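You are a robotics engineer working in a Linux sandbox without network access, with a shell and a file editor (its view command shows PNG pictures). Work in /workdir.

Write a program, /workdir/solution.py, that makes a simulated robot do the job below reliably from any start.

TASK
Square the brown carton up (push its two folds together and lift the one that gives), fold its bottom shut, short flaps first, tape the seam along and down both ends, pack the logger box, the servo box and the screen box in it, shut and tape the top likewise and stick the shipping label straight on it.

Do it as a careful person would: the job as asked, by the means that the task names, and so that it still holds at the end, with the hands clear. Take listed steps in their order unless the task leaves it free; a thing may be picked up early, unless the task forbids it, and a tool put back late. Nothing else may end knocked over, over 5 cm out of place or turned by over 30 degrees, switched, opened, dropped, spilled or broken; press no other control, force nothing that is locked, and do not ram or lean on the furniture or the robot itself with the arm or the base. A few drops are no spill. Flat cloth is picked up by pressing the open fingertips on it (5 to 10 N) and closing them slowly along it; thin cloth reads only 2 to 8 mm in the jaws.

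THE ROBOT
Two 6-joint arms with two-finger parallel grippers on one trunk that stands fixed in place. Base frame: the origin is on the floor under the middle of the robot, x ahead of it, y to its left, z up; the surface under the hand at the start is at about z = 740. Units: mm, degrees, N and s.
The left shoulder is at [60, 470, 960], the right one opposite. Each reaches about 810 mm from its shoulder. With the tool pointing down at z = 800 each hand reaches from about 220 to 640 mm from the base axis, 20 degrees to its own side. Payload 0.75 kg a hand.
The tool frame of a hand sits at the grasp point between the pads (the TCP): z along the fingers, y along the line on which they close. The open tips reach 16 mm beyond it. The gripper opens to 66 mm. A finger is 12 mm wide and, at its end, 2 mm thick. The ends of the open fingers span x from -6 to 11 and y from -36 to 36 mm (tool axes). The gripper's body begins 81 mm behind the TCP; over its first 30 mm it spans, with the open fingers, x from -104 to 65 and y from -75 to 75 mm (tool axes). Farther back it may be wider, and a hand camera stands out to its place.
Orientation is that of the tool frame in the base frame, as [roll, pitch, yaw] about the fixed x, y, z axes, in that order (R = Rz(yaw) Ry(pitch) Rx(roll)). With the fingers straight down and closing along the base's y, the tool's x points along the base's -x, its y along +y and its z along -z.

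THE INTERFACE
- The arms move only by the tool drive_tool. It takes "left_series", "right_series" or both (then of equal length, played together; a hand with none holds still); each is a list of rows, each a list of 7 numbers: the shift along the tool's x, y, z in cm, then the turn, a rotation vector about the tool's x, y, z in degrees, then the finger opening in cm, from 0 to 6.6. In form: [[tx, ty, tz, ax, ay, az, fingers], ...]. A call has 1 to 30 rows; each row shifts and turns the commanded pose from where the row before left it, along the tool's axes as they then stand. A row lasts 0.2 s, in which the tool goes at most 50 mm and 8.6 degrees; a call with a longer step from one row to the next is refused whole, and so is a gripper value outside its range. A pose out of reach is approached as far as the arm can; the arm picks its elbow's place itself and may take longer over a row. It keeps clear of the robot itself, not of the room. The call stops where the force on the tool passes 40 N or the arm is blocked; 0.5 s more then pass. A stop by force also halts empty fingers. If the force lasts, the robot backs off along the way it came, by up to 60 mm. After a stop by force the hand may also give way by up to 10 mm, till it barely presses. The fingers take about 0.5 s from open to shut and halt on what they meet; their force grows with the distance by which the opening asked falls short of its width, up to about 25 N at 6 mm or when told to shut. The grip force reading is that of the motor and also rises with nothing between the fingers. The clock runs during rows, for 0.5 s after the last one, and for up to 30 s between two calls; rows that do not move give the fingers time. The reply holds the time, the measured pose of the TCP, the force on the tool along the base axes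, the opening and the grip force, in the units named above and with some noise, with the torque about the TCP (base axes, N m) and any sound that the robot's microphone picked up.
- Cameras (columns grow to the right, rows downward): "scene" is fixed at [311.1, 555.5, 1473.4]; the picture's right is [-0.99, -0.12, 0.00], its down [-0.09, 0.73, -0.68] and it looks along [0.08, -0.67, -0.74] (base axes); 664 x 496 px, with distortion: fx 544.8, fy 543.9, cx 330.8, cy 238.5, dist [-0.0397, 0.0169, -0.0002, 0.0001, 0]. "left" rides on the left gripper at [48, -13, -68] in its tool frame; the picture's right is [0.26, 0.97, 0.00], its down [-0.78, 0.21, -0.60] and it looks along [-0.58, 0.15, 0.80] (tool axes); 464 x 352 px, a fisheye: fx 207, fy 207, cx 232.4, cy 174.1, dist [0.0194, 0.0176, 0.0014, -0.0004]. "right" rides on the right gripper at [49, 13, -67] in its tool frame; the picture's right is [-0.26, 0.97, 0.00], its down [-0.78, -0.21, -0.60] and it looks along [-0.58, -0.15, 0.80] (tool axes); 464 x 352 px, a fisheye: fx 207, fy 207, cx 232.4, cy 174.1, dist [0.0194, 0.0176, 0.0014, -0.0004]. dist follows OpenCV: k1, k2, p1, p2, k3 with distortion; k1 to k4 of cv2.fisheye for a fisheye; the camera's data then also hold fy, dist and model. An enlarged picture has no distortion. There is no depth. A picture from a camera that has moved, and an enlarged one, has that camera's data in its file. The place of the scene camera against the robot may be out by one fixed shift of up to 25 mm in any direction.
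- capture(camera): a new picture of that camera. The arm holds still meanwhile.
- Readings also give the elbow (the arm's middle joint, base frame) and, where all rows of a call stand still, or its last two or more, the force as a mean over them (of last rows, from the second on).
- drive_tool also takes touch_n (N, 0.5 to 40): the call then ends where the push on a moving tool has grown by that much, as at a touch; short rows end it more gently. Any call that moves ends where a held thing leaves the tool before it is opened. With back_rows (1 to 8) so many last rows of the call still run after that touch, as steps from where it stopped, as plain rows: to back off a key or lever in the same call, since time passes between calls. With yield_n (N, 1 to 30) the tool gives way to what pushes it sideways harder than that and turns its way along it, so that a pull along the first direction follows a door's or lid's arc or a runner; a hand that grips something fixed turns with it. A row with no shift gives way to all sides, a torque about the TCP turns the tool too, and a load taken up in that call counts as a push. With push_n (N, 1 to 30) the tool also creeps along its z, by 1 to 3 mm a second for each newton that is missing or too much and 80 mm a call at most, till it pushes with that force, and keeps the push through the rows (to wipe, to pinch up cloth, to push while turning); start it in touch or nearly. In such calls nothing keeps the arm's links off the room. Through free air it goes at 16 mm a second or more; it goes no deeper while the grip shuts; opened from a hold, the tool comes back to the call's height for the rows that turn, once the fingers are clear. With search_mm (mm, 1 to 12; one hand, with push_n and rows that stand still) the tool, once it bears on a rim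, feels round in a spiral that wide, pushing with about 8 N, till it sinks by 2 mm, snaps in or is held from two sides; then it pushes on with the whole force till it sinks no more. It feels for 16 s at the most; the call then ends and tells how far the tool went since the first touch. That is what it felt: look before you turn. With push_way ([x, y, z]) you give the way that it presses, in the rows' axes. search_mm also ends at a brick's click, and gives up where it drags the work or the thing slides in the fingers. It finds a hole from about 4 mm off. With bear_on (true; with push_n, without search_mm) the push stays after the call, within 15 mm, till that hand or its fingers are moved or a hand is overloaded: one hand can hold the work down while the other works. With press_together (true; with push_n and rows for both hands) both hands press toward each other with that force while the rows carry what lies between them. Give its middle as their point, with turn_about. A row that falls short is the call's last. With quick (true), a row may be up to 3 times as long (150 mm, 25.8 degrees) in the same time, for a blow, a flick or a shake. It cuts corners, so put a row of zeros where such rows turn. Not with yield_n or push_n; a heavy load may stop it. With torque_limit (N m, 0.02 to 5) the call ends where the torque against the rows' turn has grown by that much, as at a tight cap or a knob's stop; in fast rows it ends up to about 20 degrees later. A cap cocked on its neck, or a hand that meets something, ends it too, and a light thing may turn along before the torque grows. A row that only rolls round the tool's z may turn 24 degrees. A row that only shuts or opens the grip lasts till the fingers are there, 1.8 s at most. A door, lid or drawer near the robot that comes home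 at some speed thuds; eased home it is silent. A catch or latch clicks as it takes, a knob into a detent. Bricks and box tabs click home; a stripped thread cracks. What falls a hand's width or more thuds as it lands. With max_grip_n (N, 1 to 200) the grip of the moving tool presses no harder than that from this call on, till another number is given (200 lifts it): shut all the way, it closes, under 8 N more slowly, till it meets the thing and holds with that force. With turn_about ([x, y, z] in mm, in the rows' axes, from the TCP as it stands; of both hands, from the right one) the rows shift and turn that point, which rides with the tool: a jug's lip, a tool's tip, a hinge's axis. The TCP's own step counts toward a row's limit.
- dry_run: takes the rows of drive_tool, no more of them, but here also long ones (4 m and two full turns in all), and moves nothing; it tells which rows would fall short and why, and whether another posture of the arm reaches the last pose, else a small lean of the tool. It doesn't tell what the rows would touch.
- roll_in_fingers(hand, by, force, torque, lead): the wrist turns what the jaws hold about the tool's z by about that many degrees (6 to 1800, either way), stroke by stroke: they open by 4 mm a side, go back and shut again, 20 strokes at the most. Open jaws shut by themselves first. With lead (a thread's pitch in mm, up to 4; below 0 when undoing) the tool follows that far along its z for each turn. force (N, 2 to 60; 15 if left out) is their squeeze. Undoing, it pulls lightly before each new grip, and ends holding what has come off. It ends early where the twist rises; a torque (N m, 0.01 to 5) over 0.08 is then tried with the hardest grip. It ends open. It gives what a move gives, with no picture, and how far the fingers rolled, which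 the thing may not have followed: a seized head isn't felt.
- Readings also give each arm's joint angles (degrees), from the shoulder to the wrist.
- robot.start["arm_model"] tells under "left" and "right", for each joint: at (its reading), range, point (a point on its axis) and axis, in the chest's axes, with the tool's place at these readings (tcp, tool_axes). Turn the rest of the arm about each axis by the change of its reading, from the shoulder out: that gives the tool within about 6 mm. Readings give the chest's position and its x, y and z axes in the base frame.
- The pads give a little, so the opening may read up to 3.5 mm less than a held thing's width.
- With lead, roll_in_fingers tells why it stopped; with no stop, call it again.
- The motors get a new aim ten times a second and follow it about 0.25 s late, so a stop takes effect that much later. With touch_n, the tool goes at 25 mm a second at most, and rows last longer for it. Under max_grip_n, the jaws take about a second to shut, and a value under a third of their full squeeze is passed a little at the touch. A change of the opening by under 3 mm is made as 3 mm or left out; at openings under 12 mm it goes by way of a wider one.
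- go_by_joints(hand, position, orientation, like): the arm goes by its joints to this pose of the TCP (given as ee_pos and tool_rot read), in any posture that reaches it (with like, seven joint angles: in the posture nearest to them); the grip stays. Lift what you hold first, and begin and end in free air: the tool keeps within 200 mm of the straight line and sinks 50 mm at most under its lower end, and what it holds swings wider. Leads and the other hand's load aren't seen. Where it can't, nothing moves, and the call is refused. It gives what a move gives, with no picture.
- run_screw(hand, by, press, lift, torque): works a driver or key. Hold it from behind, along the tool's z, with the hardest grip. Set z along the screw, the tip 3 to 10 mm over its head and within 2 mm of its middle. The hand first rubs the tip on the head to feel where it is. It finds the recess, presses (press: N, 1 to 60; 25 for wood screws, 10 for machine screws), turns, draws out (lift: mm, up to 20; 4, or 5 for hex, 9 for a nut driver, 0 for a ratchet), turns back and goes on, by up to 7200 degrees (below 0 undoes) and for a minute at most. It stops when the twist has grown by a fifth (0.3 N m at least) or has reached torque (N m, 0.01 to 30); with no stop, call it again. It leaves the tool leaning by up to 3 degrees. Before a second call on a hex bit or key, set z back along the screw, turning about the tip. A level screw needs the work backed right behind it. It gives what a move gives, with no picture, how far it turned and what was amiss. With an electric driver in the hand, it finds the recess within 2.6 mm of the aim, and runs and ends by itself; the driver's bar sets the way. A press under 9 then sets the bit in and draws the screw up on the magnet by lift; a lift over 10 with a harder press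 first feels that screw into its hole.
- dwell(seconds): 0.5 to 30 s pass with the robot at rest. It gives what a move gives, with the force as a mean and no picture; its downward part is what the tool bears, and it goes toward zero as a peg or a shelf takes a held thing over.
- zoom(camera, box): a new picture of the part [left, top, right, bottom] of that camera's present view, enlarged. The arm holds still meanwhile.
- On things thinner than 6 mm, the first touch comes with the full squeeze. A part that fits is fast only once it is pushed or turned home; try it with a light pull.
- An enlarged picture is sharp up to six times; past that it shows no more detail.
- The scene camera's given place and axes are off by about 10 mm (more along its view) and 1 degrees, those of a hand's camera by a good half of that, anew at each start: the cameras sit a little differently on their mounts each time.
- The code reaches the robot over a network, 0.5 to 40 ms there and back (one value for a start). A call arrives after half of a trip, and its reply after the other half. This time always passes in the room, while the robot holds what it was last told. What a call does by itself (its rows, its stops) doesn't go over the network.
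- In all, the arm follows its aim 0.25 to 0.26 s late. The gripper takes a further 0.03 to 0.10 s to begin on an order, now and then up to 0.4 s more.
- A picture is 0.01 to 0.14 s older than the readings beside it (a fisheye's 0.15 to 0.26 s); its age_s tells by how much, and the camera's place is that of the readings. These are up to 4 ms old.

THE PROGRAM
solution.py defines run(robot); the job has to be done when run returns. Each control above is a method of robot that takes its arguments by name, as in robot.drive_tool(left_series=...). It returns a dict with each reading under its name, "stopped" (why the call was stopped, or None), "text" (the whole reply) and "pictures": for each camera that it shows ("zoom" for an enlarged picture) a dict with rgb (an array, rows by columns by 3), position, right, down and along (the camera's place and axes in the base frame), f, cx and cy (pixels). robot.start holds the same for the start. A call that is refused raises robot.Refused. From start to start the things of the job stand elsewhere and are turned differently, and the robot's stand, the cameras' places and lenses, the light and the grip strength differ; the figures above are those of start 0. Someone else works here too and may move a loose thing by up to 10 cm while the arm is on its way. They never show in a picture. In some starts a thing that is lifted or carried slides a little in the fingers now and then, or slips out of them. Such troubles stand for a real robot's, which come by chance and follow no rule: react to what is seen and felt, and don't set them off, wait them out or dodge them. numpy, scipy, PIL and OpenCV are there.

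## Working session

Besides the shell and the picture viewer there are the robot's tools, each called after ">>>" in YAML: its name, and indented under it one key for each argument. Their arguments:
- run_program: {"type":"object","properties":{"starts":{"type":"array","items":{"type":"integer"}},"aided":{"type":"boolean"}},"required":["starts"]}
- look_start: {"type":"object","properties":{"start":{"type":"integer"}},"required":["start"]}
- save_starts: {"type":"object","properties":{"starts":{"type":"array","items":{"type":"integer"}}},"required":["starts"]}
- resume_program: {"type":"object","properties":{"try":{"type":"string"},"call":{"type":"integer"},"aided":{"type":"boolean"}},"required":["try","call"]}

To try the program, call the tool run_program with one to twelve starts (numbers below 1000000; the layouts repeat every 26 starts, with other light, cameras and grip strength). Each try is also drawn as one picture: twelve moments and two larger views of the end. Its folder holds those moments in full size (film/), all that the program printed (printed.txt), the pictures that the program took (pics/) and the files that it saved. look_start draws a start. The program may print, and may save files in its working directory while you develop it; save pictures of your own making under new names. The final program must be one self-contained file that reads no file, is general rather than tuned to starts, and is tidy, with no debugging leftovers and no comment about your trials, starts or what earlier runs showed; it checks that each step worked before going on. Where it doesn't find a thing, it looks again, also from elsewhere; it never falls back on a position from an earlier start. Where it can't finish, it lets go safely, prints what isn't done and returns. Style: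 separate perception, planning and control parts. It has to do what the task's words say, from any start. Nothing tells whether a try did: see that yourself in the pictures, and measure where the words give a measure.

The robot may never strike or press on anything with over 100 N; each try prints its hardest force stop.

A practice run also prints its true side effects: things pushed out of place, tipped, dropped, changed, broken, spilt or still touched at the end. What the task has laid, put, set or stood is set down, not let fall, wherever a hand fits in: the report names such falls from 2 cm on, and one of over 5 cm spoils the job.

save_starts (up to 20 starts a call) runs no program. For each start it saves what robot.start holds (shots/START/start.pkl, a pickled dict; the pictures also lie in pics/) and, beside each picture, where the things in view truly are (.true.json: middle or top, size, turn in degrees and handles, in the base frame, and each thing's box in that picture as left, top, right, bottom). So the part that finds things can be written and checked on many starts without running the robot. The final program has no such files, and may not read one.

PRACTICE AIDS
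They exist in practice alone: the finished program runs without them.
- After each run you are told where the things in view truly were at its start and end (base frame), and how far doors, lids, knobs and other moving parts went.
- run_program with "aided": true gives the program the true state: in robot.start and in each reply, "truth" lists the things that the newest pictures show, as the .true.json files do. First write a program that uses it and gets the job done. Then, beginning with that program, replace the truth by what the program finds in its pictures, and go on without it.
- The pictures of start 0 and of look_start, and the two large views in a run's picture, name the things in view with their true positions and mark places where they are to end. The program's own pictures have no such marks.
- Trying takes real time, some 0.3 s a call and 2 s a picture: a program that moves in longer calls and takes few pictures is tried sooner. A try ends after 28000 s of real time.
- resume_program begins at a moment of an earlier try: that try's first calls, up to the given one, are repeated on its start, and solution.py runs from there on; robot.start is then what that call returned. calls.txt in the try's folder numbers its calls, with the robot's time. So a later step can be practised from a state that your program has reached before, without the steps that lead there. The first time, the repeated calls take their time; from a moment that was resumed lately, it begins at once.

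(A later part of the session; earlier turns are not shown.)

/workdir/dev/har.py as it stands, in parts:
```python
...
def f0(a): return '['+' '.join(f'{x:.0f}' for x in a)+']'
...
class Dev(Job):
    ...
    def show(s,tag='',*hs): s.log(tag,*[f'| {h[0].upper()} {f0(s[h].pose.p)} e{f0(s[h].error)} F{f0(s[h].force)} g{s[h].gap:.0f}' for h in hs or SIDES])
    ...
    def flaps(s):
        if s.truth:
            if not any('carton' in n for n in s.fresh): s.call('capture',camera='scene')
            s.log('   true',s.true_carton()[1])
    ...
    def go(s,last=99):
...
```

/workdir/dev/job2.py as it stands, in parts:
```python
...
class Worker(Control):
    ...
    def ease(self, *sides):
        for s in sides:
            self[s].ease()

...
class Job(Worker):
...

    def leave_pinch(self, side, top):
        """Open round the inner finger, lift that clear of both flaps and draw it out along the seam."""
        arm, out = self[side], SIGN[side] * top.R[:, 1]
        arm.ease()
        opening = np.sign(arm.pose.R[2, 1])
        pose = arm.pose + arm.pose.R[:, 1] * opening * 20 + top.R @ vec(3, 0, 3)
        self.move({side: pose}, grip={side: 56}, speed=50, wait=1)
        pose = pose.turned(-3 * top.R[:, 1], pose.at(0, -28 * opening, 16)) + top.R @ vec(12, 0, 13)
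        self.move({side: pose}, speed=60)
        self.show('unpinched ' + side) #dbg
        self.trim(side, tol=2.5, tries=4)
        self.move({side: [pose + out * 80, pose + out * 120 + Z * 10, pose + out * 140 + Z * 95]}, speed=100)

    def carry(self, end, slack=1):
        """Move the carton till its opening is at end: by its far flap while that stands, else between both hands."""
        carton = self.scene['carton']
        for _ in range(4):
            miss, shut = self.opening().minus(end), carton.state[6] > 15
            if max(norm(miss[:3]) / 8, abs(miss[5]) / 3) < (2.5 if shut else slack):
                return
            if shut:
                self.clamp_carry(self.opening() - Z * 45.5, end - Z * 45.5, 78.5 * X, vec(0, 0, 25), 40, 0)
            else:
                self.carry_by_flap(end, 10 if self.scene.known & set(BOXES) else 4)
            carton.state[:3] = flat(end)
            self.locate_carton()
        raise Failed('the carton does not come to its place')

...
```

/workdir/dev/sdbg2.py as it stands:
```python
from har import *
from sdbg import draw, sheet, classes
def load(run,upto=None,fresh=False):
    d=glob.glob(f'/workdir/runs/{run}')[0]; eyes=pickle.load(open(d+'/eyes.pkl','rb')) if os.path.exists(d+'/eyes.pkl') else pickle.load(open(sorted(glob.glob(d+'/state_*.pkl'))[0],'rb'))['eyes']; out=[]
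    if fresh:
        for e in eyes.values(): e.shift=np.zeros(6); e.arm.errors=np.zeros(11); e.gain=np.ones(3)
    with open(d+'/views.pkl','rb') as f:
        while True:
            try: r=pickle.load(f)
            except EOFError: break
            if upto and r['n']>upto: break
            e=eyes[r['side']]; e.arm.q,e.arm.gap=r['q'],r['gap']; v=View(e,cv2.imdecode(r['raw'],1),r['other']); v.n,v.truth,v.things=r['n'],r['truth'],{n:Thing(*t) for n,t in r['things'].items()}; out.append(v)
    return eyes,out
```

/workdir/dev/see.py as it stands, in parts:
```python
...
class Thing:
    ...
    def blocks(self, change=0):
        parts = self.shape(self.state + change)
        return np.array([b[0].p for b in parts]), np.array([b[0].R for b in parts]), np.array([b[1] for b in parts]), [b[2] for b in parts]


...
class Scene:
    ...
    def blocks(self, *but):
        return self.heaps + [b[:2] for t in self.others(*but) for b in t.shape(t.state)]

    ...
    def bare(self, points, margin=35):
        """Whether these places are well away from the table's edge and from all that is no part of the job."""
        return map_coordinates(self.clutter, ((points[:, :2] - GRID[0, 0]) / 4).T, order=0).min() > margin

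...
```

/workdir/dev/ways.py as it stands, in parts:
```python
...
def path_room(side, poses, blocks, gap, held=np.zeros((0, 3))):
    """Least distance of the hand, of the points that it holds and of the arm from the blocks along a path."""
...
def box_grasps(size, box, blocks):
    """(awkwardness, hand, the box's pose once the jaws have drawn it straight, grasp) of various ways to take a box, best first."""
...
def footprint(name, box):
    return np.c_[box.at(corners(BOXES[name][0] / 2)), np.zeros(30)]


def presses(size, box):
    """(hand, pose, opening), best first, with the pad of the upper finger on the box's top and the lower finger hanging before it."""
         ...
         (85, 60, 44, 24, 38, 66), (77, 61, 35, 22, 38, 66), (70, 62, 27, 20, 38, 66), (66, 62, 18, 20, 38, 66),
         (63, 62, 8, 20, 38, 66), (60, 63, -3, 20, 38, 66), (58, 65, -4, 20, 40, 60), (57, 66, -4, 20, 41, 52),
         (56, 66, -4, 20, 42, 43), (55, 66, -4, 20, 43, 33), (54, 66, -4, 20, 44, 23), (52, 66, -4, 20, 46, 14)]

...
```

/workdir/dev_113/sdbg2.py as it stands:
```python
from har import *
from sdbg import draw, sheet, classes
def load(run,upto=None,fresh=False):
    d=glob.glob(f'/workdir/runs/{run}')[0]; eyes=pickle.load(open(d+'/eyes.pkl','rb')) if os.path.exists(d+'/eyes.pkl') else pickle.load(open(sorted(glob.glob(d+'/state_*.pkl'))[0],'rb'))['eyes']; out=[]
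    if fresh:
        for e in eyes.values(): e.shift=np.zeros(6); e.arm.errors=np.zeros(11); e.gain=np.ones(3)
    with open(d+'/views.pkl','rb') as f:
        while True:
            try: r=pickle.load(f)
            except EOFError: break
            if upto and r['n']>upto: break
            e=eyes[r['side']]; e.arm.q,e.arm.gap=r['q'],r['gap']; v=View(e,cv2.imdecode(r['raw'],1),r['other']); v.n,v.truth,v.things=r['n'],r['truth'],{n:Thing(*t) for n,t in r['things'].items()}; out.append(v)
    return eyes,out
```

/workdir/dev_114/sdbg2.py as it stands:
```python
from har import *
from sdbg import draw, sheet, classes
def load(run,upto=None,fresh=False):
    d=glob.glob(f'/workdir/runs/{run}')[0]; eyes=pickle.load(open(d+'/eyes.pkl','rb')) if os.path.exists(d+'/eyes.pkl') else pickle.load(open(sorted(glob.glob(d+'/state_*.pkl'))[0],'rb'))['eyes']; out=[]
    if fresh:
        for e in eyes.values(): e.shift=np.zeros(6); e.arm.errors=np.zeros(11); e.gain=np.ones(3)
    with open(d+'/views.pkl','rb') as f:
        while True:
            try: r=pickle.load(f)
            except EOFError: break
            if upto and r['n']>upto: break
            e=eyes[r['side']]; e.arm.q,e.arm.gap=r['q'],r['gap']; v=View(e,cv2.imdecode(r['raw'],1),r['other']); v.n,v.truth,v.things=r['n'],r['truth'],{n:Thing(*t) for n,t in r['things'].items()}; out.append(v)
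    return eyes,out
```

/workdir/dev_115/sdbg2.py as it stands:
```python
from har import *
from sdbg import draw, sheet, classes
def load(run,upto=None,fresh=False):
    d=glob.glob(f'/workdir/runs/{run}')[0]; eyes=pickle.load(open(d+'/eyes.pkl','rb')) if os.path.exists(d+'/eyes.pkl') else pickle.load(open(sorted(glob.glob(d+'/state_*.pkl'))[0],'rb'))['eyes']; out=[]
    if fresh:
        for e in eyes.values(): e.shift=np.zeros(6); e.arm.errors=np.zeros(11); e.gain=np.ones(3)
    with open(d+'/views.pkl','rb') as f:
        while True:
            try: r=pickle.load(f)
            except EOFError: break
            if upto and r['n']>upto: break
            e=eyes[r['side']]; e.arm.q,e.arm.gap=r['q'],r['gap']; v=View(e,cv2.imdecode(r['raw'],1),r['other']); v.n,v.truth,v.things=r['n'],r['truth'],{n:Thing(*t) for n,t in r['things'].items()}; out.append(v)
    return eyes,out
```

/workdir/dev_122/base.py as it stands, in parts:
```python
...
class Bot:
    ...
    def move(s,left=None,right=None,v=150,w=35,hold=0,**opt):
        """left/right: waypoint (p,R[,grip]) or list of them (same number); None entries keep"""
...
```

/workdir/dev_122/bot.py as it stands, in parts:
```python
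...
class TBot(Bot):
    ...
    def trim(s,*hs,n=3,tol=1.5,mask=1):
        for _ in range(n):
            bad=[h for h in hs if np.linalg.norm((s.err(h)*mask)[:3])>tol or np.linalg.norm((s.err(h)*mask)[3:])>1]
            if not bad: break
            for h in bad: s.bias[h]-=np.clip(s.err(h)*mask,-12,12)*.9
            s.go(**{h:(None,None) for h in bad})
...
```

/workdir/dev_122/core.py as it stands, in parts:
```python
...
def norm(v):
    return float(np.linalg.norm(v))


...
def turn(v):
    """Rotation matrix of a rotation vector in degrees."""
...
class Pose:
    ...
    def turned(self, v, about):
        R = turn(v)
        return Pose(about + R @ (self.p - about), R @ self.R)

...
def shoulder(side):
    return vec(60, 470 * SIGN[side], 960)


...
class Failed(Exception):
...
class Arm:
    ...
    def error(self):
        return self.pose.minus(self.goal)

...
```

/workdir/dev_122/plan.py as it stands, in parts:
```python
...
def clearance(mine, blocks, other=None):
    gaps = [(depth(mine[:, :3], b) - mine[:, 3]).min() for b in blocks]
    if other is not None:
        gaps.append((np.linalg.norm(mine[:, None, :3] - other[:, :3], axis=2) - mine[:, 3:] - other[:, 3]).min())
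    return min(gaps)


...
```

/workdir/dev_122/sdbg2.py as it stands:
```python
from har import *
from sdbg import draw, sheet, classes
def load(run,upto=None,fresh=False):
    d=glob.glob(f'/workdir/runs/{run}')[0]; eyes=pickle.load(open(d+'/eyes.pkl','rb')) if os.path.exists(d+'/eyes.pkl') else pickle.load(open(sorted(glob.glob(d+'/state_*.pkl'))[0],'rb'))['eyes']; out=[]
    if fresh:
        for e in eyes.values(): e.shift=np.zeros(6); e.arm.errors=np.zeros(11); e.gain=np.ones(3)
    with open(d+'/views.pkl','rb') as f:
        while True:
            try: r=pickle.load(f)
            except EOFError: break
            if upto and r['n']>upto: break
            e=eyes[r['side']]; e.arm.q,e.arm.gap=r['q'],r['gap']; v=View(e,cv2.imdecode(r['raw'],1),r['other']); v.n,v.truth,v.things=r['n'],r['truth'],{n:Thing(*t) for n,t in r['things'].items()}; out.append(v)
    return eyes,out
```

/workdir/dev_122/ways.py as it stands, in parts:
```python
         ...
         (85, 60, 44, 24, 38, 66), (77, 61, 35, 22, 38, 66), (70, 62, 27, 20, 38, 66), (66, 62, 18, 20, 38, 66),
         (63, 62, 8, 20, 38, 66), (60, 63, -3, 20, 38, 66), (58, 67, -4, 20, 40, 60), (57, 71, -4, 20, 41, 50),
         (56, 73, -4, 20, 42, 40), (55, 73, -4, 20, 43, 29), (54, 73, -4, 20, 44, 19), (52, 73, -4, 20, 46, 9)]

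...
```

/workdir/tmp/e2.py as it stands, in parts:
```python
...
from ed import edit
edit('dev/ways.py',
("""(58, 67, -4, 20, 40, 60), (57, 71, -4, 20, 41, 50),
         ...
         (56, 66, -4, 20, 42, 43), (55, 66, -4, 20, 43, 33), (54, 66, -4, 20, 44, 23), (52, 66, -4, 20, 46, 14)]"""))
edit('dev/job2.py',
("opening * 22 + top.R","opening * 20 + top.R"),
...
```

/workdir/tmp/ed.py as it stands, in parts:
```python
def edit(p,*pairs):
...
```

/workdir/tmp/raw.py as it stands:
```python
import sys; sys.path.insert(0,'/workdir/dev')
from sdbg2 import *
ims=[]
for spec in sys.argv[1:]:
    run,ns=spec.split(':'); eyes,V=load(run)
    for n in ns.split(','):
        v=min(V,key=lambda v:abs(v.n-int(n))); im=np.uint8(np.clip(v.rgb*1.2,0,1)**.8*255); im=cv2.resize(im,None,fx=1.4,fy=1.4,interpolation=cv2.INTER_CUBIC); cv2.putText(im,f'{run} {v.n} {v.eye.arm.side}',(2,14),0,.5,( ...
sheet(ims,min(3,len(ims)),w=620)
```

View /workdir/tmp/m.png

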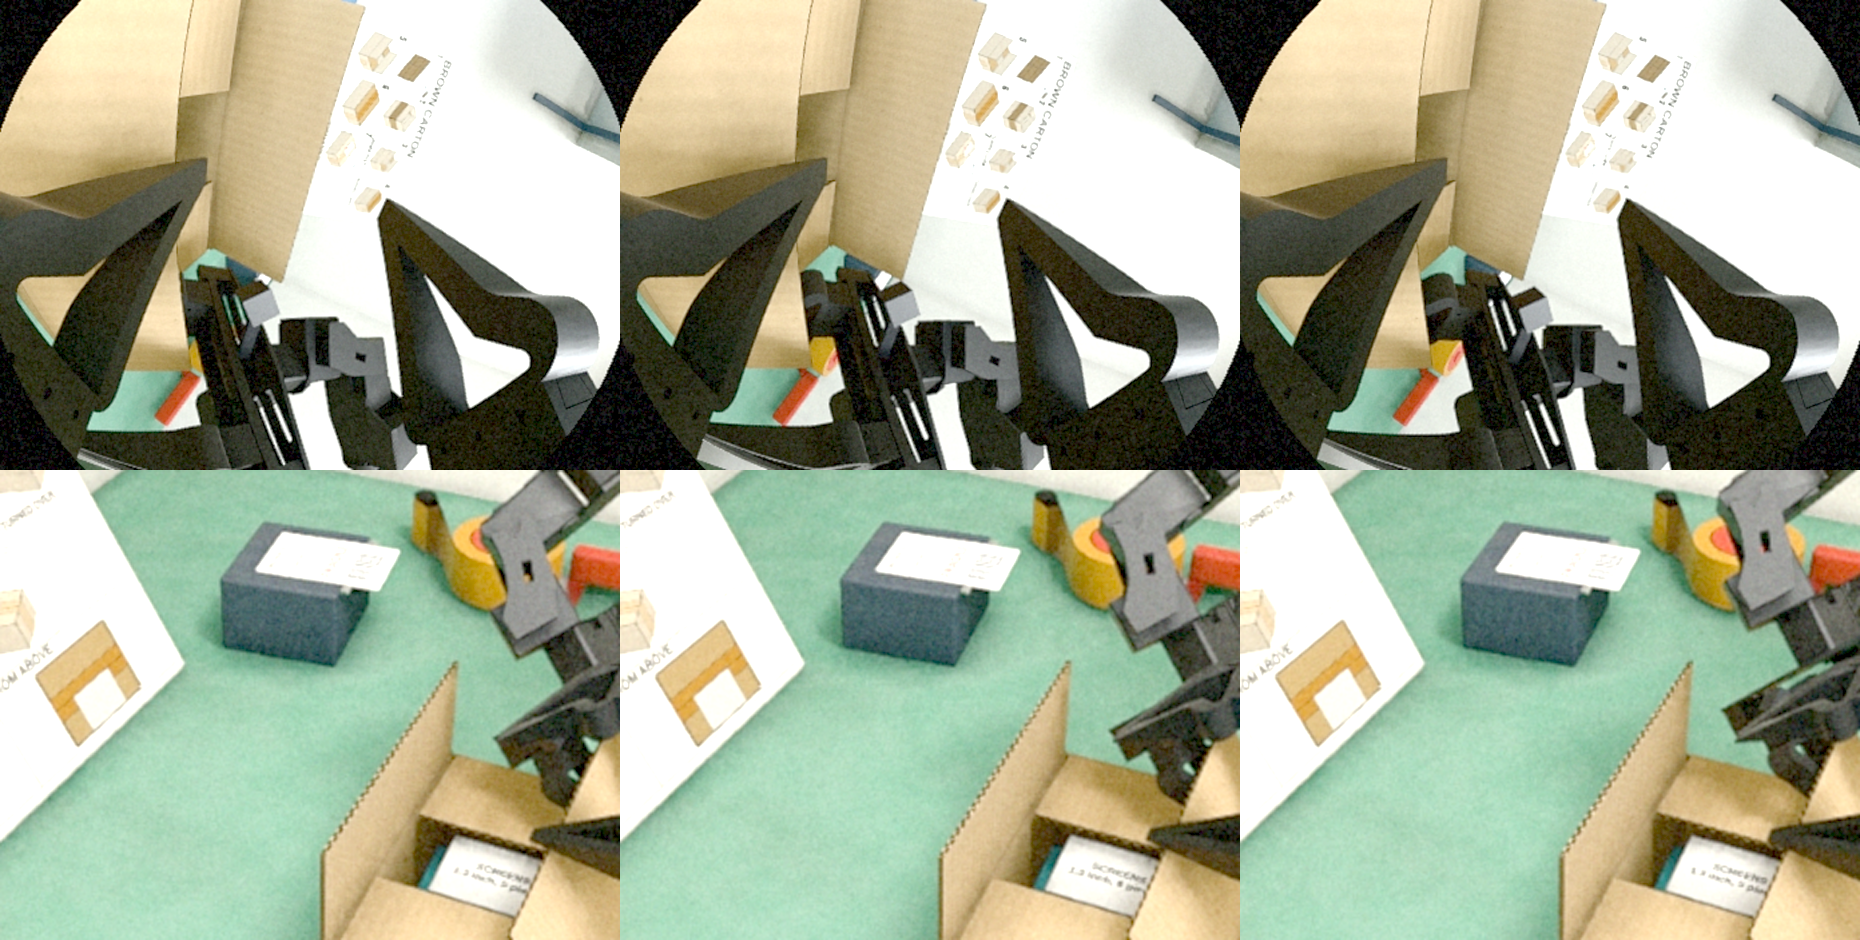

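```bash
cd /workdir && python - <<'E'
import sys; sys.path.insert(0,'tmp')
from ed import edit
edit('dev/ways.py',
('''(58, 65, -4, 20, 40, 60), (57, 66, -4, 20, 41, 52),
         (56, 66, -4, 20, 42, 43), (55, 66, -4, 20, 43, 33), (54, 66, -4, 20, 44, 23), (52, 66, -4, 20, 46, 14)]''',
'''(58, 67, -4, 20, 40, 60), (57, 71, -4, 20, 41, 50),
         (56, 73, -4, 20, 42, 40), (55, 73, -4, 20, 43, 29), (54, 73, -4, 20, 44, 19), (52, 73, -4, 20, 46, 9)]'''))
edit('dev/job2.py',
(('    def leave_pinch','    def carry(self'),'''    def leave_pinch(self, side, top):
        """Draw the inner finger out of the corner between the flaps while opening, then lift it and lead it out along the seam."""
        arm, out = self[side], SIGN[side] * top.R[:, 1]
        start = arm.pose
        clear = start.turned(-3 * top.R[:, 1], start.at(0, -22 * np.sign(start.R[2, 1]), 16)) + top.R @ vec(11, 0, 25)
        arm.ease()
        self.move({side: start + top.R @ vec(4, 0, 0)}, grip={side: 26}, speed=30, wait=2)
        self.show('opened ' + side); self.flaps() #dbg
        for more in (0, 6, 12):
            self.move({side: start + top.R @ vec(8 + more, 0, 8 - more / 2)}, grip={side: 44}, speed=30, wait=2)
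            self.show('drawn ' + side); self.flaps() #dbg
            self.move({side: clear}, speed=60)
            self.show('unpinched ' + side); self.flaps() #dbg
            if norm(arm.error[:3]) < 8:
                break
        self.trim(side, tol=2.5, tries=4)
        if not self.move({side: [clear + out * 80, clear + out * 120 + Z * 10, clear + out * 140 + Z * 95]}, speed=100):
            raise Failed('a finger is caught between the flaps')

'''))
E
cat > solution.py <<'E'
import sys; sys.path.insert(0,'/workdir/dev')
from har import *
def run(robot): Dev(robot).go(13)
E
tmp/L 2106 "SAVED gun" 400 150 >/dev/null; grep -E "tape gun|gripped|STOP|RETRY|=====|heard" runs/131_start2106/log.txt | grep -v rip | head -24 | cut -c1-150; grep -n "def plan_dragging" -A26 dev/ways.py; grep -n "def box_grasps" -A24 dev/ways.py
```

```text
[0 0s] ===== finding the things
[66 74s]   see tape gun [453.8 -503.1 362.9] share 0.83 
[66 74s] ===== making room
[160 210s] ===== squaring the carton
[231 312s] ===== standing the carton up
[254 350s] ===== folding the short bottom flaps
[306 431s] ===== shutting and taping the bottom
[374 517s]   see tape gun [453.8 -503.8 363.1] share 0.86 
[432 609s] >> heard: snap
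[440 634s] STOP drive_tool stopped in row 6 (right hand): the held thing left the tool
[474 669s]   see tape gun [268.8 -638.1 185.2] share 0.51 
[483 679s] ===== turning the carton on its end
[514 726s] ===== turning the carton on its bottom
[539 766s] ===== bringing the carton before the robot
[563 798s] ===== packing the logger box
[586 836s] ===== packing the servo box
[612 879s] ===== packing the screen box
[637 917s] ===== folding the short top flaps
[691 1002s] ===== shutting and taping the top
[762 1090s]   see tape gun [268.8 -638.1 185.2] share 0.21 
[775 1102s]   see tape gun [269.1 -637.8 185.3] share 0.20 
[788 1114s]   see tape gun [269.4 -638.0 185.2] share 0.21 
[802 1131s] STOP drive_tool stopped in row 5 (right hand): force at 48 N 
[806 1140s] STOP drive_tool stopped in row 7 (right hand): the held thing left the tool
200:def plan_dragging(name, box, blocks, bare):
201-    """(hand, its path, its opening) to drag a box nearer or into the open, or None."""
202-    room = lambda shift: clearance(footprint(name, box + shift), blocks)
203-    awkward = lambda shift: max(560, min(norm((box.p + shift - shoulder(s))[:2]) for s in SIDES)) - 2 * min(30, room(shift)) + norm(shift) / 10
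204-    shifts = [d for d in (turn(Z * angle)[:, 0] * far for angle in range(0, 360, 20) for far in (40, 70, 100))
205-              if awkward(d) < awkward(0 * X) - 12 and min(room(d * k / 4) for k in range(1, 5)) > min(10, room(0 * X) - 1)
206-              and bare(footprint(name, box + d), 15)]
207-    ways = ((side, [pose + Z * 50, pose, pose + shift], gap)
208-            for shift, (side, pose, gap) in product(sorted(shifts, key=awkward)[:10], presses(BOXES[name][0], box)[:16]))
209-    return next((w for w in ways if posture(*w[:2])[0] > 12 and path_room(*w[:2], [*ROOM, *blocks], w[2]) > 4), None)
210-
211-
212-def slide_way(start, end):
213-    """Poses of the flat carton on its way: it turns late, clear of what stood beside it."""
214-    return [start, Pose((start.p + end.p) / 2, start.toward(end, .3).R), end]
215-
216-
217-def fold_tips(side, out=0, z=0, v=0, tilt=47):
218-    """A shut hand at the left or right fold of the flat carton, out from it and z above the table."""
219-    s = SIGN[side]
220-    return finger(vec(75 - s * (186 + out), v, z), axes(s * X * sind(tilt) - Z * cosd(tilt), x=-Y))
221-
222-
223-def plan_towing(start):
224-    """(hand, its path, its opening) to drag the flat carton a little toward the middle."""
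225-    middle = start.at(75, 0, 2 * BOARD)
226-    side = min(SIDES, key=lambda s: norm(middle - shoulder(s)))
117:def box_grasps(size, box, blocks):
118-    """(awkwardness, hand, the box's pose once the jaws have drawn it straight, grasp) of various ways to take a box, best first."""
119-    found = {}
120-    for side, tilt, yaw, lean, inset in product(SIDES, range(-10, 51, 10), (0, -9, 9, -17, 17), (0, -8, 8, -14, 14), (size[0] / 2, size[0] / 2 - 10, 20)):
121-        grasp = box_grasp(size, tilt, 15, inset - size[0] / 2)
122-        skew = Pose().turned(Z * yaw, grasp.p) @ Pose().turned(X * lean, grasp.p)
123-        start = facing(side, box) @ skew
124-        if norm((box.p - shoulder(side))[:2]) < 750 and (room := posture(side, [start @ grasp])[0]) > 16:
125-            play, shift = max((depth((skew @ (grasp + Y * k)).at(pad(33, -33)), (Pose(), size / 2)).min(), k) for k in range(-6, 7, 2))
126-            start = start @ Pose(Y * shift)
127-            if play > 3.5 and (free := path_room(side, [start @ grasp], [*ROOM, *blocks], 66)) > 3:
128-                awkward = abs(tilt) + 2 * abs(yaw) + 2.5 * abs(lean) + (size[0] / 2 - inset) * .7 + 1.5 * max(0, 45 - room) + 5 * max(0, 9 - free)
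129-                found.setdefault((side, tilt), []).append((awkward, side, start, grasp))
130-    best = lambda grasps: sorted(grasps, key=lambda g: g[0])
131-    return best(g for alike in found.values() for g in best(alike)[:3])
132-
133-
134-def plan_staging(name, box, blocks, carton, reserved, bare):
135-    """A way for a box to a bare spot outside the reserved blocks from which it can be packed, or None."""
136-    size, around = BOXES[name][0], [*blocks, *carton]
137-    aside = leeway(name, box, around)
138-
139-    @cache
140-    def spots(side):
141-        found = []
```

>>> resume_program:
  try: "131_start2116"
  call: 617
  aided: true

```text
start 2116: the program ran to its end; ended at 988 s after 58 calls; force stops 0; side effects: none; picture: runs/133_start2116/film.png
truly, at the start (base frame, mm): brown carton middle [343.0, -50.0, 742.0], turned -76.0 degrees; logger box middle [610.0, 100.0, 760.0], turned 110.0 degrees; brown carton inside top [304.0, -60.0, 818.0], turned -76.0 degrees; servo box middle [591.0, -210.0, 757.0], turned -102.0 degrees; screen box middle [599.0, -87.0, 755.0], turned 175.0 degrees; shipping label middle [621.0, -350.0, 815.0], turned -83.0 degrees; brown carton left wall middle [334.0, -16.0, 748.0], turned to 2.0 degrees (shut 90.0, open 0.0); brown carton left top flap middle [412.0, 3.0, 748.0], turned to 0.0 degrees (shut 90.0, open 0.0); brown carton back bottom flap middle [298.0, -216.0, 751.0], turned to 0.0 degrees (shut 90.0, open 0.0); brown carton back wall middle [379.0, -195.0, 751.0], turned to 178.0 degrees (shut 90.0, open 0.0); brown carton left bottom flap middle [256.0, -35.0, 748.0], turned to 0.0 degrees (shut 90.0, open 0.0); brown carton front top flap middle [424.0, -30.0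, 742.0], turned to 0.0 degrees (shut 90.0, open 0.0); brown carton back top flap middle [460.0, -175.0, 751.0], turned to 0.0 degrees (shut 90.0, open 0.0); brown carton front bottom flap middle [261.0, -70.0, 742.0], turned to 0.0 degrees (shut 90.0, open 0.0); red tape gun middle [454.0, -506.0, 769.0], turned 3.0 degrees; label feeder middle [647.0, -347.0, 777.0], turned -83.0 degrees
truly, at the end (base frame, mm): brown carton middle [251.0, 6.0, 787.0], turned 90.0 degrees; logger box middle [332.0, -28.0, 767.0], turned -89.0 degrees; servo box middle [352.0, 34.0, 763.0], turned -90.0 degrees; screen box middle [335.0, -13.0, 800.0], turned 180.0 degrees; shipping label middle [621.0, -350.0, 815.0], turned -83.0 degrees; brown carton right top flap middle [328.0, 80.0, 831.0], turned to 86.7 degrees (shut 90.0, open 0.0); brown carton left top flap middle [328.0, -68.0, 831.0], turned to 87.1 degrees (shut 90.0, open 0.0); brown carton front top flap middle [281.0, 6.0, 858.0], turned to 49.9 degrees (shut 90.0, open 0.0); brown carton right wall middle [328.0, 118.0, 787.0], turned to 89.7 degrees (shut 90.0, open 0.0); brown carton left wall middle [328.0, -106.0, 787.0], turned to 89.7 degrees (shut 90.0, open 0.0); brown carton back top flap middle [405.0, 6.0, 871.0], turned to -0.1 degrees (shut 90.0, open 0.0); brown carton back wall middle [405.0, 6.0, 787.0], turned to 90.3 degrees (shut 90.0, open 0.0); yellow cloth middle [577.0, 343.0, 763.0], its own corners [[670.0, 352.0, 741.0], [631.0, 289.0, 741.0], [522.0, 301.0, 741.0], [547.0, 438.0, 750.0]], 22% lying open
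truly, parts that move: brown carton left wall turns from 90 (shut) to 0 (open) degrees: 2 at the start, 2 to 89.7 on the way, 89.7 at the end; brown carton left top flap turns from 90 (shut) to 0 (open) degrees: 0 at the start, 0 to 96.5 on the way, 87.1 at the end; brown carton back bottom flap turns from 90 (shut) to 0 (open) degrees: 0 at the start, 0 to 90.1 on the way, 90 at the end; brown carton back wall turns from 90 (shut) to 0 (open) degrees: 178 at the start, 90.3 to 178 on the way, 90.3 at the end; brown carton left bottom flap turns from 90 (shut) to 0 (open) degrees: 0 at the start, 0 to 89.8 on the way, 89.7 at the end; brown carton front top flap turns from 90 (shut) to 0 (open) degrees: 0 at the start, 0 to 90 on the way, 49.9 at the end; brown carton back top flap turns from 90 (shut) to 0 (open) degrees: 0 at the start, -0.1 to 0 on the way, -0.1 at the end; brown carton front bottom flap turns from 90 (shut) to 0 (open) degrees: 0 at the start, 0 to 90.1 on the way, 90 at the end
ok retries 0 | 675 calls 988s sim 116s real
```

```bash
cd /workdir; d=$(ls -d runs/*_start2116 | sort | tail -1); awk '/\] 56 /{f=1} f' $d/log.txt | grep -v -E "enter|SAVED" | sed 's/ fw.* top/ top/; s/ [0-9]*s\]/]/' | cut -c1-150
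```

```text
[641] 56 | L [242 62 856] e[-3 -2 2 -1 0 -0] F[-7 9 6] g41 | R [243 -57 855] e[-2 1 1 1 -0 -0] F[-6 -7 4] g40
[641]    true c[320.4 7.5 787.4] top 8 89 -0 89
[644] 52 | L [256 61 844] e[-1 -0 0 -1 0 -1] F[-12 11 8] g9 | R [256 -55 843] e[-1 -0 -1 -0 0 1] F[-12 -11 6] g9
[644]    true c[320.8 5.6 787.3] top 38 91 -0 91
[645] opened left | L [256 60 846] e[-4 -1 1 0 1 -0] F[-4 4 2] g25 | R [259 -55 844] e[1 -0 -0 0 0 1] F[-9 -8 5] g9
[645]    true c[324.9 4.9 787.3] top 37 96 -0 91
[646] drawn left | L [262 57 856] e[-2 -3 3 -0 0 -0] F[-0 -1 0] g44 | R [260 -55 844] e[2 -0 -0 0 0 1] F[-7 -8 5] g9
[646]    true c[326.0 4.4 787.4] top 37 94 -0 91
[647] unpinched left | L [265 61 870] e[-1 -0 1 -0 -0 0] F[-5 6 -1] g44 | R [260 -55 844] e[2 -0 -0 0 0 1] F[-7 -7 6] g9
[647]    true c[326.0 4.4 787.3] top 37 85 -0 91
[656] held | L [317 29 929] e[2 1 0 0 -0 -0] F[1 -4 10] g65 | R [261 -54 844] e[3 -0 -0 0 0 0] F[-4 -4 4] g9
[656]    true c[326.3 4.7 787.4] top 42 86 -0 90
[657] opened right | L [320 30 928] e[4 2 -1 0 -1 -0] F[1 3 9] g65 | R [258 -53 844] e[-6 1 -0 -0 1 1] F[2 3 0] g25
[657]    true c[327.7 5.7 787.4] top 43 86 -0 96
[658] drawn right | L [320 30 928] e[4 2 -1 0 -1 -0] F[2 2 10] g65 | R [265 -52 855] e[-4 2 3 0 -0 1] F[5 6 1] g44
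[658]    true c[328.2 6.0 787.4] top 43 86 -0 93
[659] unpinched right | L [320 30 928] e[4 2 -1 0 -1 -0] F[2 2 10] g65 | R [269 -55 867] e[-1 -0 -2 -0 0 0] F[-3 -1 -3] g44
[659]    true c[328.2 6.0 787.4] top 43 86 -0 86
[665] ironed | L [345 30 873] e[2 2 1 1 -0 1] F[1 11 11] g65 | R [270 -194 965] e[-0 1 1 0 -0 -0] F[2 1 -1] g44
[665]    true c[328.2 6.0 787.2] top 90 90 -0 90
[675]   see carton [331.0 2.9 -0.3 90.1 48.8 80.5 1.4 80.4] share 0.86 c[328.3 6.0 787.4] top 50 87 -0 87
```

```bash
cd /workdir && awk '/heard: snap/{f=1} f' runs/131_start2106/log.txt | head -26 | cut -c1-140; python tmp/raw.py 131_start2106:445,447,450,455,460,762
```

```text
[432 609s] >> heard: snap
[432 609s] roll [-125.0 -40.0 46.0] [0.0 6.9 0.0] e [-0.3 8.2 -2.0] [1.6 -1.0 -0.4] F [-1.9 -4.7 -12.2] M [-3.0 2.2 4.2] gap 22.70
[433 612s] roll [-150.0 70.0 55.0] [0.0 0.0 0.0] e [0.9 -1.4 -1.0] [0.3 -0.4 0.1] F [5.7 0.9 -9.3] M [-0.2 0.2 1.0] gap 22.30
[436 618s] enter right 16 [-15.6 -17.5 138.2 36.1 21.7 132.0]
[440 634s] STOP drive_tool stopped in row 6 (right hand): the held thing left the tool
[474 669s]   see tape gun [268.8 -638.1 185.2] share 0.51 
[483 679s] tape #########################################################.########### 3 0.91
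[483 679s] SAVED 6 call 483
[483 679s] ===== turning the carton on its end
[489 685s]   see carton [349.1 -55.2 -101.5 87.4 84.7 90.0 86.3 90.1] share 0.87 
[489 685s] enter left 22 [29.7 26.5 113.7 -79.2 -71.1 24.3]
[492 690s] enter right 27 [24.6 7.8 149.9 -56.4 -69.1 3.4]
[501 704s] clamped | L [346 41 884] e[-2 -2 -0 -0 0 -0] F[4 3 -3] g46 | R [310 -145 886] e[-0 -0 1 0 0 0] F[-3 -7 4] g45
[502 708s] up | L [369 121 903] e[-4 -4 -1 0 0 -1] F[-1 7 -4] g46 | R [366 -69 903] e[0 -2 -1 -0 1 -0] F[-0 -8 -3] g45
[514 726s]   see carton [344.2 25.9 -91.5 86.3 90.0 90.0 85.7 90.0] share 0.75 
[514 726s] SAVED 7 call 514
[514 726s] ===== turning the carton on its bottom
[514 726s] enter left 24 [23.0 21.6 138.5 -66.0 -75.7 -27.1]
[517 731s] enter right 29 [34.8 22.5 136.3 -51.7 -70.5 -28.7]
[526 744s] clamped | L [318 120 853] e[-3 -1 -2 0 0 -1] F[1 7 -0] g40 | R [316 -69 853] e[1 -0 -2 0 0 -0] F[-2 -9 1] g41
[527 749s] up | L [347 124 844] e[-3 -1 0 0 0 -1] F[-4 10 2] g40 | R [344 -65 841] e[1 0 -3 -0 1 -0] F[3 -7 -5] g41
[539 766s]   see carton [346.2 29.3 -93.8 92.2 2.3 5.2 0.4 0.9] share 0.87 
[539 766s] SAVED 8 call 539
[539 766s] ===== bringing the carton before the robot
[540 767s] enter right 51 [62.1 26.2 73.3 -14.2 74.7 69.0]
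[544 772s]   see carton [344.4 30.9 -94.5 92.3 1.5 5.2 0.5 0.3] share 0.86 
```

View /workdir/tmp/m.png

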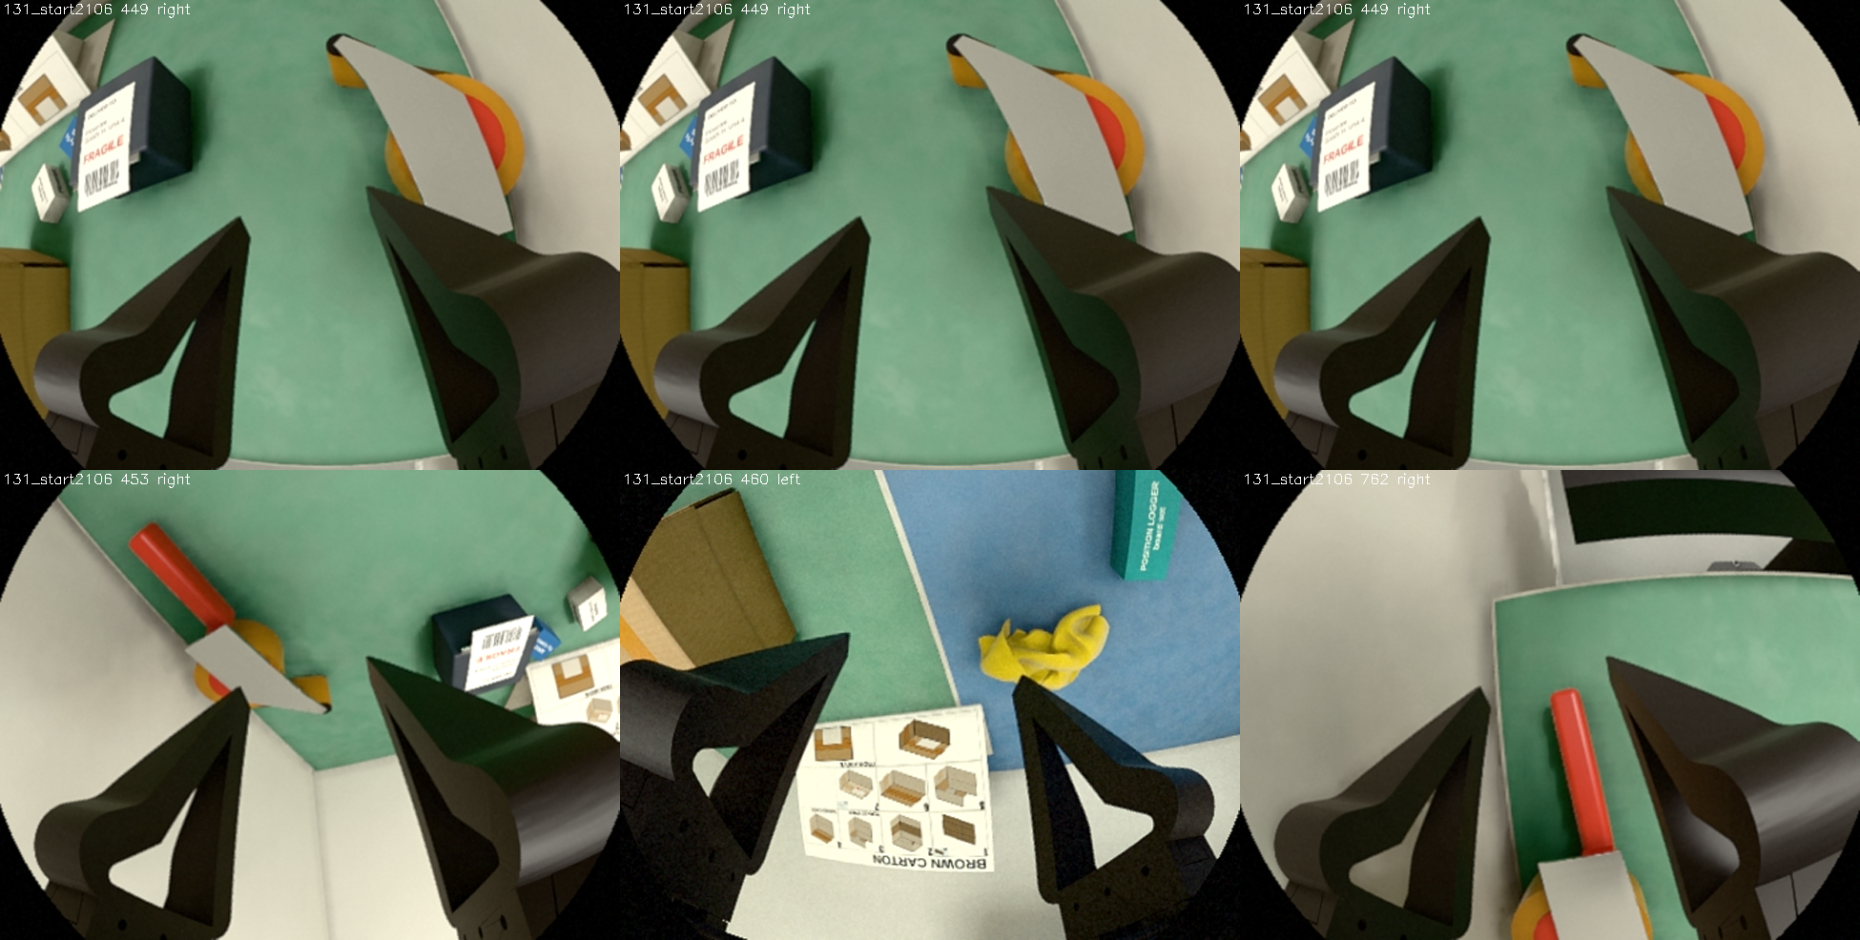

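```bash
cd /workdir && sed -n 1,116p dev/ways.py | cut -c1-200; sed -n 166,199p dev/ways.py | cut -c1-200; grep -E "push|stage|see screen|pressed|dragged|shift" runs/131_start2115/log.txt | head -12 | cut -c1-140
```

```text
from see import *
from itertools import islice, product
from functools import cache

DOWN = axes(-Z, y=Y)
NATURAL = vec(0, 0, 0, 0, 90, 0)
OTHER = {'left': 'right', 'right': 'left'}
SURVEY = {'left': [(19, 30, 86, 48, 50, 141), (17, 38, 80, -123, -70, 12), (41, 7, 131, 92, 13, -102), (75, 21, 101, -36, 40, -80),
                   (82, 35, 69, -32, 68, 104), (46, 47, 61, 53, 77, 50)],
          'right': [(-3, 27, 91, 16, 100, -99), (-2, -40, 156, 60, 52, -28), (52, 13, 119, 126, -49, 88), (69, -16, 144, -56, 40, -30),
                    (77, 32, 84, -30, 89, 89), (29, 28, 72, 40, 92, 105)]}
PATCHES = {'left': [(560, 20, -35), (460, 190, -30), (360, 480, 0)], 'right': [(570, -170, 30), (480, -330, 10), (440, -500, 0)]}
FLAT = Pose((324, 80, TABLE), turn(-90 * Z))
WORK = [(Pose((335, 40, TABLE)), vec(150, 320, 100)), (Pose((330, -275, TABLE)), vec(45, 55, 100))]


def finger(point, R, y=0, back=0):
    """Tool pose with these axes that puts the point of a finger, y from the middle and back from its end, at point."""
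    return Pose(point - R @ vec(0, y, 16 - back), R)


def lookout(side, target, bearing, distance, dip, slew):
    """Tool pose from which the hand's camera sees the target beside the fingers."""
    R = turn(Z * (bearing + slew)) @ turn(Y * (dip - 76)) @ DOWN
    return Pose(target - distance * turn(Z * bearing) @ vec(cosd(dip), 0, -sind(dip)) - R @ vec(48, -13 * SIGN[side], -68), R)


def bearing(side, point):
    d = point - shoulder(side)
    return atand(d[1], d[0])


def path_room(side, poses, blocks, gap, held=np.zeros((0, 3))):
    """Least distance of the hand, of the points that it holds and of the arm from the blocks along a path."""
    least = np.inf
    for pose in filled(poses):
        q = ik(side, pose, None, None)
        if q is None:
            return -np.inf
        points = np.vstack([hand_points(pose, gap), np.c_[pose.at(held), np.zeros(len(held))], balls(side, q)[len(HAND_BALLS) - 1:]])
        least = min(least, clearance(points, blocks))
    return least


def corners(half):
    return np.array(list(product((-1, -.5, 0, .5, 1), (-1, 0, 1), (-1, 1)))) * half


def pad(*ys):
    """Points on the inner faces of fingers at these y."""
    return np.array([(2.5 + x * (1 + back / 14), y, 16 - back) for back in range(0, 48, 3) for x in np.linspace(-6.5, 6.5, 5) for y in ys])


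def box_grasp(size, tilt, depth=16, ahead=0):
    return finger(vec(ahead + depth * sind(tilt) / 2, 0, size[2] / 2 - depth), axes(X * sind(tilt) - Z * cosd(tilt), y=Y))


class Transfer:
    """One hand's way of taking a box by a grasp (in its frame) and setting it down elsewhere.

    It rises (and shifts aside) and descends in a straight line, and swings by the joints in between with the box's foot at height."""

    def __init__(self, side, size, grasp, start, end, height, aside, descent=35):
        self.side, self.size, self.grasp, self.end = side, size, grasp, end
        self.height = height - TABLE #dbg
        take, put = start @ grasp, end @ grasp
        lift = lambda box: box @ grasp + Z * (height + size[2] / 2 - box.p[2])
        out = (take.p - shoulder(side)) * vec(1, 1, 0)
        self.rise = [take - take.R[:, 2] * 45 + Z * 15, take, take + Z * 35 + aside]
        self.descent = [put + Z * descent if descent else lift(end), put]
        self.room, joints = posture(side, self.rise)
        self.swing = joints[-1:]
        high = [lift(start) + aside - unit(out) * np.clip(norm(out) - 500, 0, (height - TABLE - 45) / 2), lift(end)]
        for path in [[pose] for pose in high if pose.p[2] > take.p[2] + 50] + [self.descent]:
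            if self.room > 0:
                room, joints = posture(side, path, self.swing[-1])
                self.room, self.swing = min(self.room, room + 10 * (len(path) == 1)), self.swing + joints[:1]

    def clear(self, blocks, receiver=()):
        """Whether nothing is touched on the way; only the last descent may come near the receiver."""
        side, held, everything = self.side, self.grasp.local(corners(self.size / 2)), [*ROOM, *blocks, *receiver]
        legs = list(zip(self.swing, self.swing[1:]))
        return (self.room > 12 and np.abs(np.diff(self.swing, axis=0)).max() < 150 and path_room(side, self.rise, everything, 66) > 3
                and path_room(side, [fk(side, q) for leg in legs for q in np.linspace(*leg, 6)], everything, 55, held) > 8
                and path_room(side, self.descent, [*ROOM, *blocks], 66) > 3)


BALANCED = 30
GRIP = {'logger box': 20, 'servo box': 14, 'screen box': 12}
PACKING = {'logger box': (5, -31, 0, 13, 20), 'servo box': (24, 31, 0, 12, 5), 'screen box': (10, -31, 41, 18, 15)}


def desk(z):
    return Pose((325, 0, z))


def facing(side, box):
    """The box's pose with its x axis pointing away from the arm."""
    return box if box.R[:, 0] @ (box.p - shoulder(side)) > 0 else box @ Pose(R=turn(180 * Z))


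def leeway(name, box, blocks):
    """The shift with which a box comes away, as it rises, from what stands close beside it."""
    shifts = [0 * X] + [turn(Z * angle)[:, 0] * 20 for angle in (180, 135, 225, 90, 270, 45, 315, 0)]
    return max(shifts, key=lambda shift: min(14, clearance(footprint(name, box + shift + Z * 35), blocks)))


def plan_packing(name, box, top, blocks):
    """The best way for a box from its place into the carton whose opening is top, or None."""
    size, (x, y, z, tilt, ahead) = BOXES[name][0], PACKING[name]
    end, aside = top @ Pose((x, y, z + size[2] / 2 - 86)), leeway(name, box, blocks)
    ways = [Transfer(s, size, box_grasp(size, tilt, 12, ahead), facing(s, box), end, top.p[2] + FLAP + 17, aside, None) for s in SIDES]
    ways = [w for w in ways if w.clear(blocks, [(top - Z * 9, vec(79, 114, 84))])]
    return max(ways, key=lambda w: w.room, default=None)



def plan_tipping(size, box, blocks):
    """(hand, its path) to take a box that stands on its side or end, and lean it over its edge till it tips; or None."""
    found, angle = [], atand(size[1], size[2]) + 15
    for side, way, tilt, half_turn in product(SIDES, (1, -1), (0, 15, 30, 45), (0, 180)):
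        start = box @ Pose(R=turn(Z * half_turn))
        take, edge = start @ box_grasp(size, tilt, 14), start.at(0, way * size[1] / 2, -size[2] / 2)
        leaning = [take.turned(-way * a * start.R[:, 0], edge) + Z * 2 for a in (angle / 2, angle)]
        path = [take - take.R[:, 2] * 45, take, *leaning, leaning[1] - leaning[1].R[:, 2] * 45]
        lying = np.c_[start.turned(-way * 90 * start.R[:, 0], edge).at(corners(size / 2)), np.zeros(30)]
        found.append((min(posture(side, path)[0] - 8, path_room(side, path, [*ROOM, *blocks], 60), clearance(lying, blocks), 20) - tilt / 30, side, path))
    merit, *best = max(found, key=lambda f: f[0])
    return best if merit > 0 else None


def footprint(name, box):
    return np.c_[box.at(corners(BOXES[name][0] / 2)), np.zeros(30)]


def presses(size, box):
    """(hand, pose, opening), best first, with the pad of the upper finger on the box's top and the lower finger hanging before it."""
    found = []
    for side, tilt, yaw, roll in product(SIDES, (20, 28, 36, 44), (0, -20, 20, -40, 40), (1, -1)):
        ahead, gap = turn(Z * (bearing(side, box.p) + yaw))[:, 0], min(60, (size[2] - 10) / sind(tilt) - 2)
        R = axes(ahead * sind(tilt) - Z * cosd(tilt), x=roll * cross(Z, ahead))
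        upper = np.sign(R[2, 1]) * gap / 2
        poses = (finger(box.p + Z * size[2] / 2 - ahead * back, R, upper) for back in range(0, 90, 2))
        pose = next(p for p in poses if depth(p.at(pad(-upper)), (box, size / 2)).min() > 7)
        inside = (size / 2 - np.abs(box.local(pose.at(2.5, upper, 16))))[:2].min()
        if inside > 8 and (room := posture(side, [pose + Z * 50, pose])[0]) > 12:
            found.append((min(inside, 20) + min(room, 35) / 2 - abs(yaw) / 10, side, pose, gap))
    return [f[1:] for f in sorted(found, key=lambda f: -f[0])]


[66 75s]   see screen box [673.3 -131.1 70.9] share 0.84 
[93 120s] stage logger box left [460.0 430.0 760.0] off -15.46 h 110.00 room 17.14 tilt 40.00 4
[116 152s] push screen box right drag [673.3 -131.1 70.9]
[121 160s]   see screen box [674.9 -130.5 70.8] share 1.00 
[126 166s] pressed | R [637 -152 773] e[-0 -1 -2 0 -0 -0] F[-6 -4 11] g40
[127 169s] dragged | R [527 -150 763] e[-10 1 -11 -1 1 1] F[13 9 -7] g40
[127 169s]    shift [-100.0 0.0 0.0]
[131 174s]   see screen box [629.0 -121.2 73.0] share 0.96 
[201 244s] pushed -34 | L [315 212 750] e[1 13 1 -0 -0 0] F[-10 27 26] g0 | R [314 -182 756] e[1 -27 -3 -2 1 -4] F[2 -23 -2] g0
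```

```bash
cd /workdir && cat > tmp/sb.py <<'E'
import sys; sys.path.insert(0,'/workdir/dev')
from har import *
for k in (2,11):
    sc=pickle.load(open(f'runs/131_start2115/state_{k}.pkl','rb'))['scene']; n='screen box'
    box=sc[n].shape(sc[n].state)[-1][0]; blocks=sc.blocks(n); size=BOXES[n][0]
    print(k,{m:sc[m].state[:3] for m in sc.known}); print('heaps',[(f0(b[0].p[:2]),f0(b[1][:2])) for b in sc.heaps])
    t=time.time(); P=presses(size,box); print('presses',len(P),[(p[0],round(p[2]),round(path_room(p[0],[p[1]+Z*50,p[1]],[*ROOM,*blocks],p[2]))) for p in P[:16]])
    room = lambda shift: clearance(footprint(n, box + shift), blocks)
    awkward = lambda shift: max(560, min(norm((box.p + shift - shoulder(s))[:2]) for s in SIDES)) - 2 * min(30, room(shift)) + norm(shift) / 10
    print('now',awkward(0*X),room(0*X))
    for a in range(120,300,20): print(a,[(round(awkward(d)),round(min(room(d*j/4) for j in range(1,5))),bool(sc.bare(footprint(n,box+d),15))) for d in (turn(Z*a)[:,0]*f for f in (40,70,100))])
    print('grasps',len(box_grasps(size,box,blocks)),len(box_grasps(size,box,[])))
E
python tmp/sb.py | sed 's/np.float64//g' | cut -c1-420
```

```text
2 {'tape gun': array([ 446.6, -445.8,    9.8]), 'label': array([ 628.9, -281.8,   -0.6]), 'screen box': array([ 629.3, -121. ,   72.8]), 'servo box': array([586.9, 161.7,  12.1]), 'logger box': array([460.5, 429.3,  -5.3]), 'carton': array([324.2,  83.1, -89.9])}
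heaps [('[596 404]', '[16 94]'), ('[640 404]', '[28 94]'), ('[696 412]', '[28 80]')]
presses 29 [('right', 56, 20), ('right', 56, 20), ('right', 41, 20), ('right', 41, 20), ('right', 41, 14), ('right', 56, 11), ('right', 56, 20), ('right', 56, 20), ('right', 56, 10), ('right', 41, 20), ('right', 41, 14), ('right', 32, -13), ('right', 41, -6), ('right', 32, 20), ('right', 41, 20), ('right', 32, -13)]
now 607.7204696815759 55.34872423509995
120 [(614, 64, True), (620, 70, True), (628, 77, True)]
140 [(600, 62, True), (596, 66, True), (593, 71, True)]
160 [(588, 59, True), (574, 61, True), (561, 54, True)]
180 [(578, 55, True), (556, 55, True), (535, 48, True)]
200 [(573, 41, True), (546, 37, True), (520, 38, True)]
220 [(574, 29, True), (579, 13, True), (524, 14, True)]
240 [(596, 20, True), (625, -6, True), (593, -7, True)]
260 [(614, 16, True), (658, -14, True), (672, -28, True)]
280 [(626, 16, True), (679, -13, True), (716, -34, True)]
grasps 6 12
11 {'screen box': array([ 629.6, -121.1,   72.6]), 'tape gun': array([ 452. , -447. ,    9.6]), 'label': array([ 629.1, -281.8,   -0.6]), 'carton': array([325.1,  -0.4,  -0.1])}
heaps [('[596 404]', '[16 94]'), ('[640 404]', '[28 94]'), ('[696 412]', '[28 80]')]
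presses 29 [('right', 56, 20), ('right', 56, 20), ('right', 41, 20), ('right', 41, 20), ('right', 41, 14), ('right', 56, 11), ('right', 56, 20), ('right', 56, 20), ('right', 56, 10), ('right', 41, 20), ('right', 41, 14), ('right', 32, -13), ('right', 41, -6), ('right', 32, 20), ('right', 41, 20), ('right', 32, -13)]
now 607.9229089995398 55.208426278453715
120 [(614, 64, True), (620, 70, True), (628, 77, True)]
140 [(600, 62, True), (596, 66, True), (593, 71, True)]
160 [(588, 59, True), (574, 61, True), (561, 63, True)]
180 [(578, 55, True), (556, 55, True), (535, 55, True)]
200 [(573, 41, True), (546, 37, True), (520, 38, True)]
220 [(574, 29, True), (579, 13, True), (524, 14, True)]
240 [(596, 20, True), (626, -6, True), (594, -7, True)]
260 [(615, 16, True), (658, -14, True), (672, -28, True)]
280 [(627, 16, True), (680, -14, True), (716, -34, True)]
grasps 6 12
```

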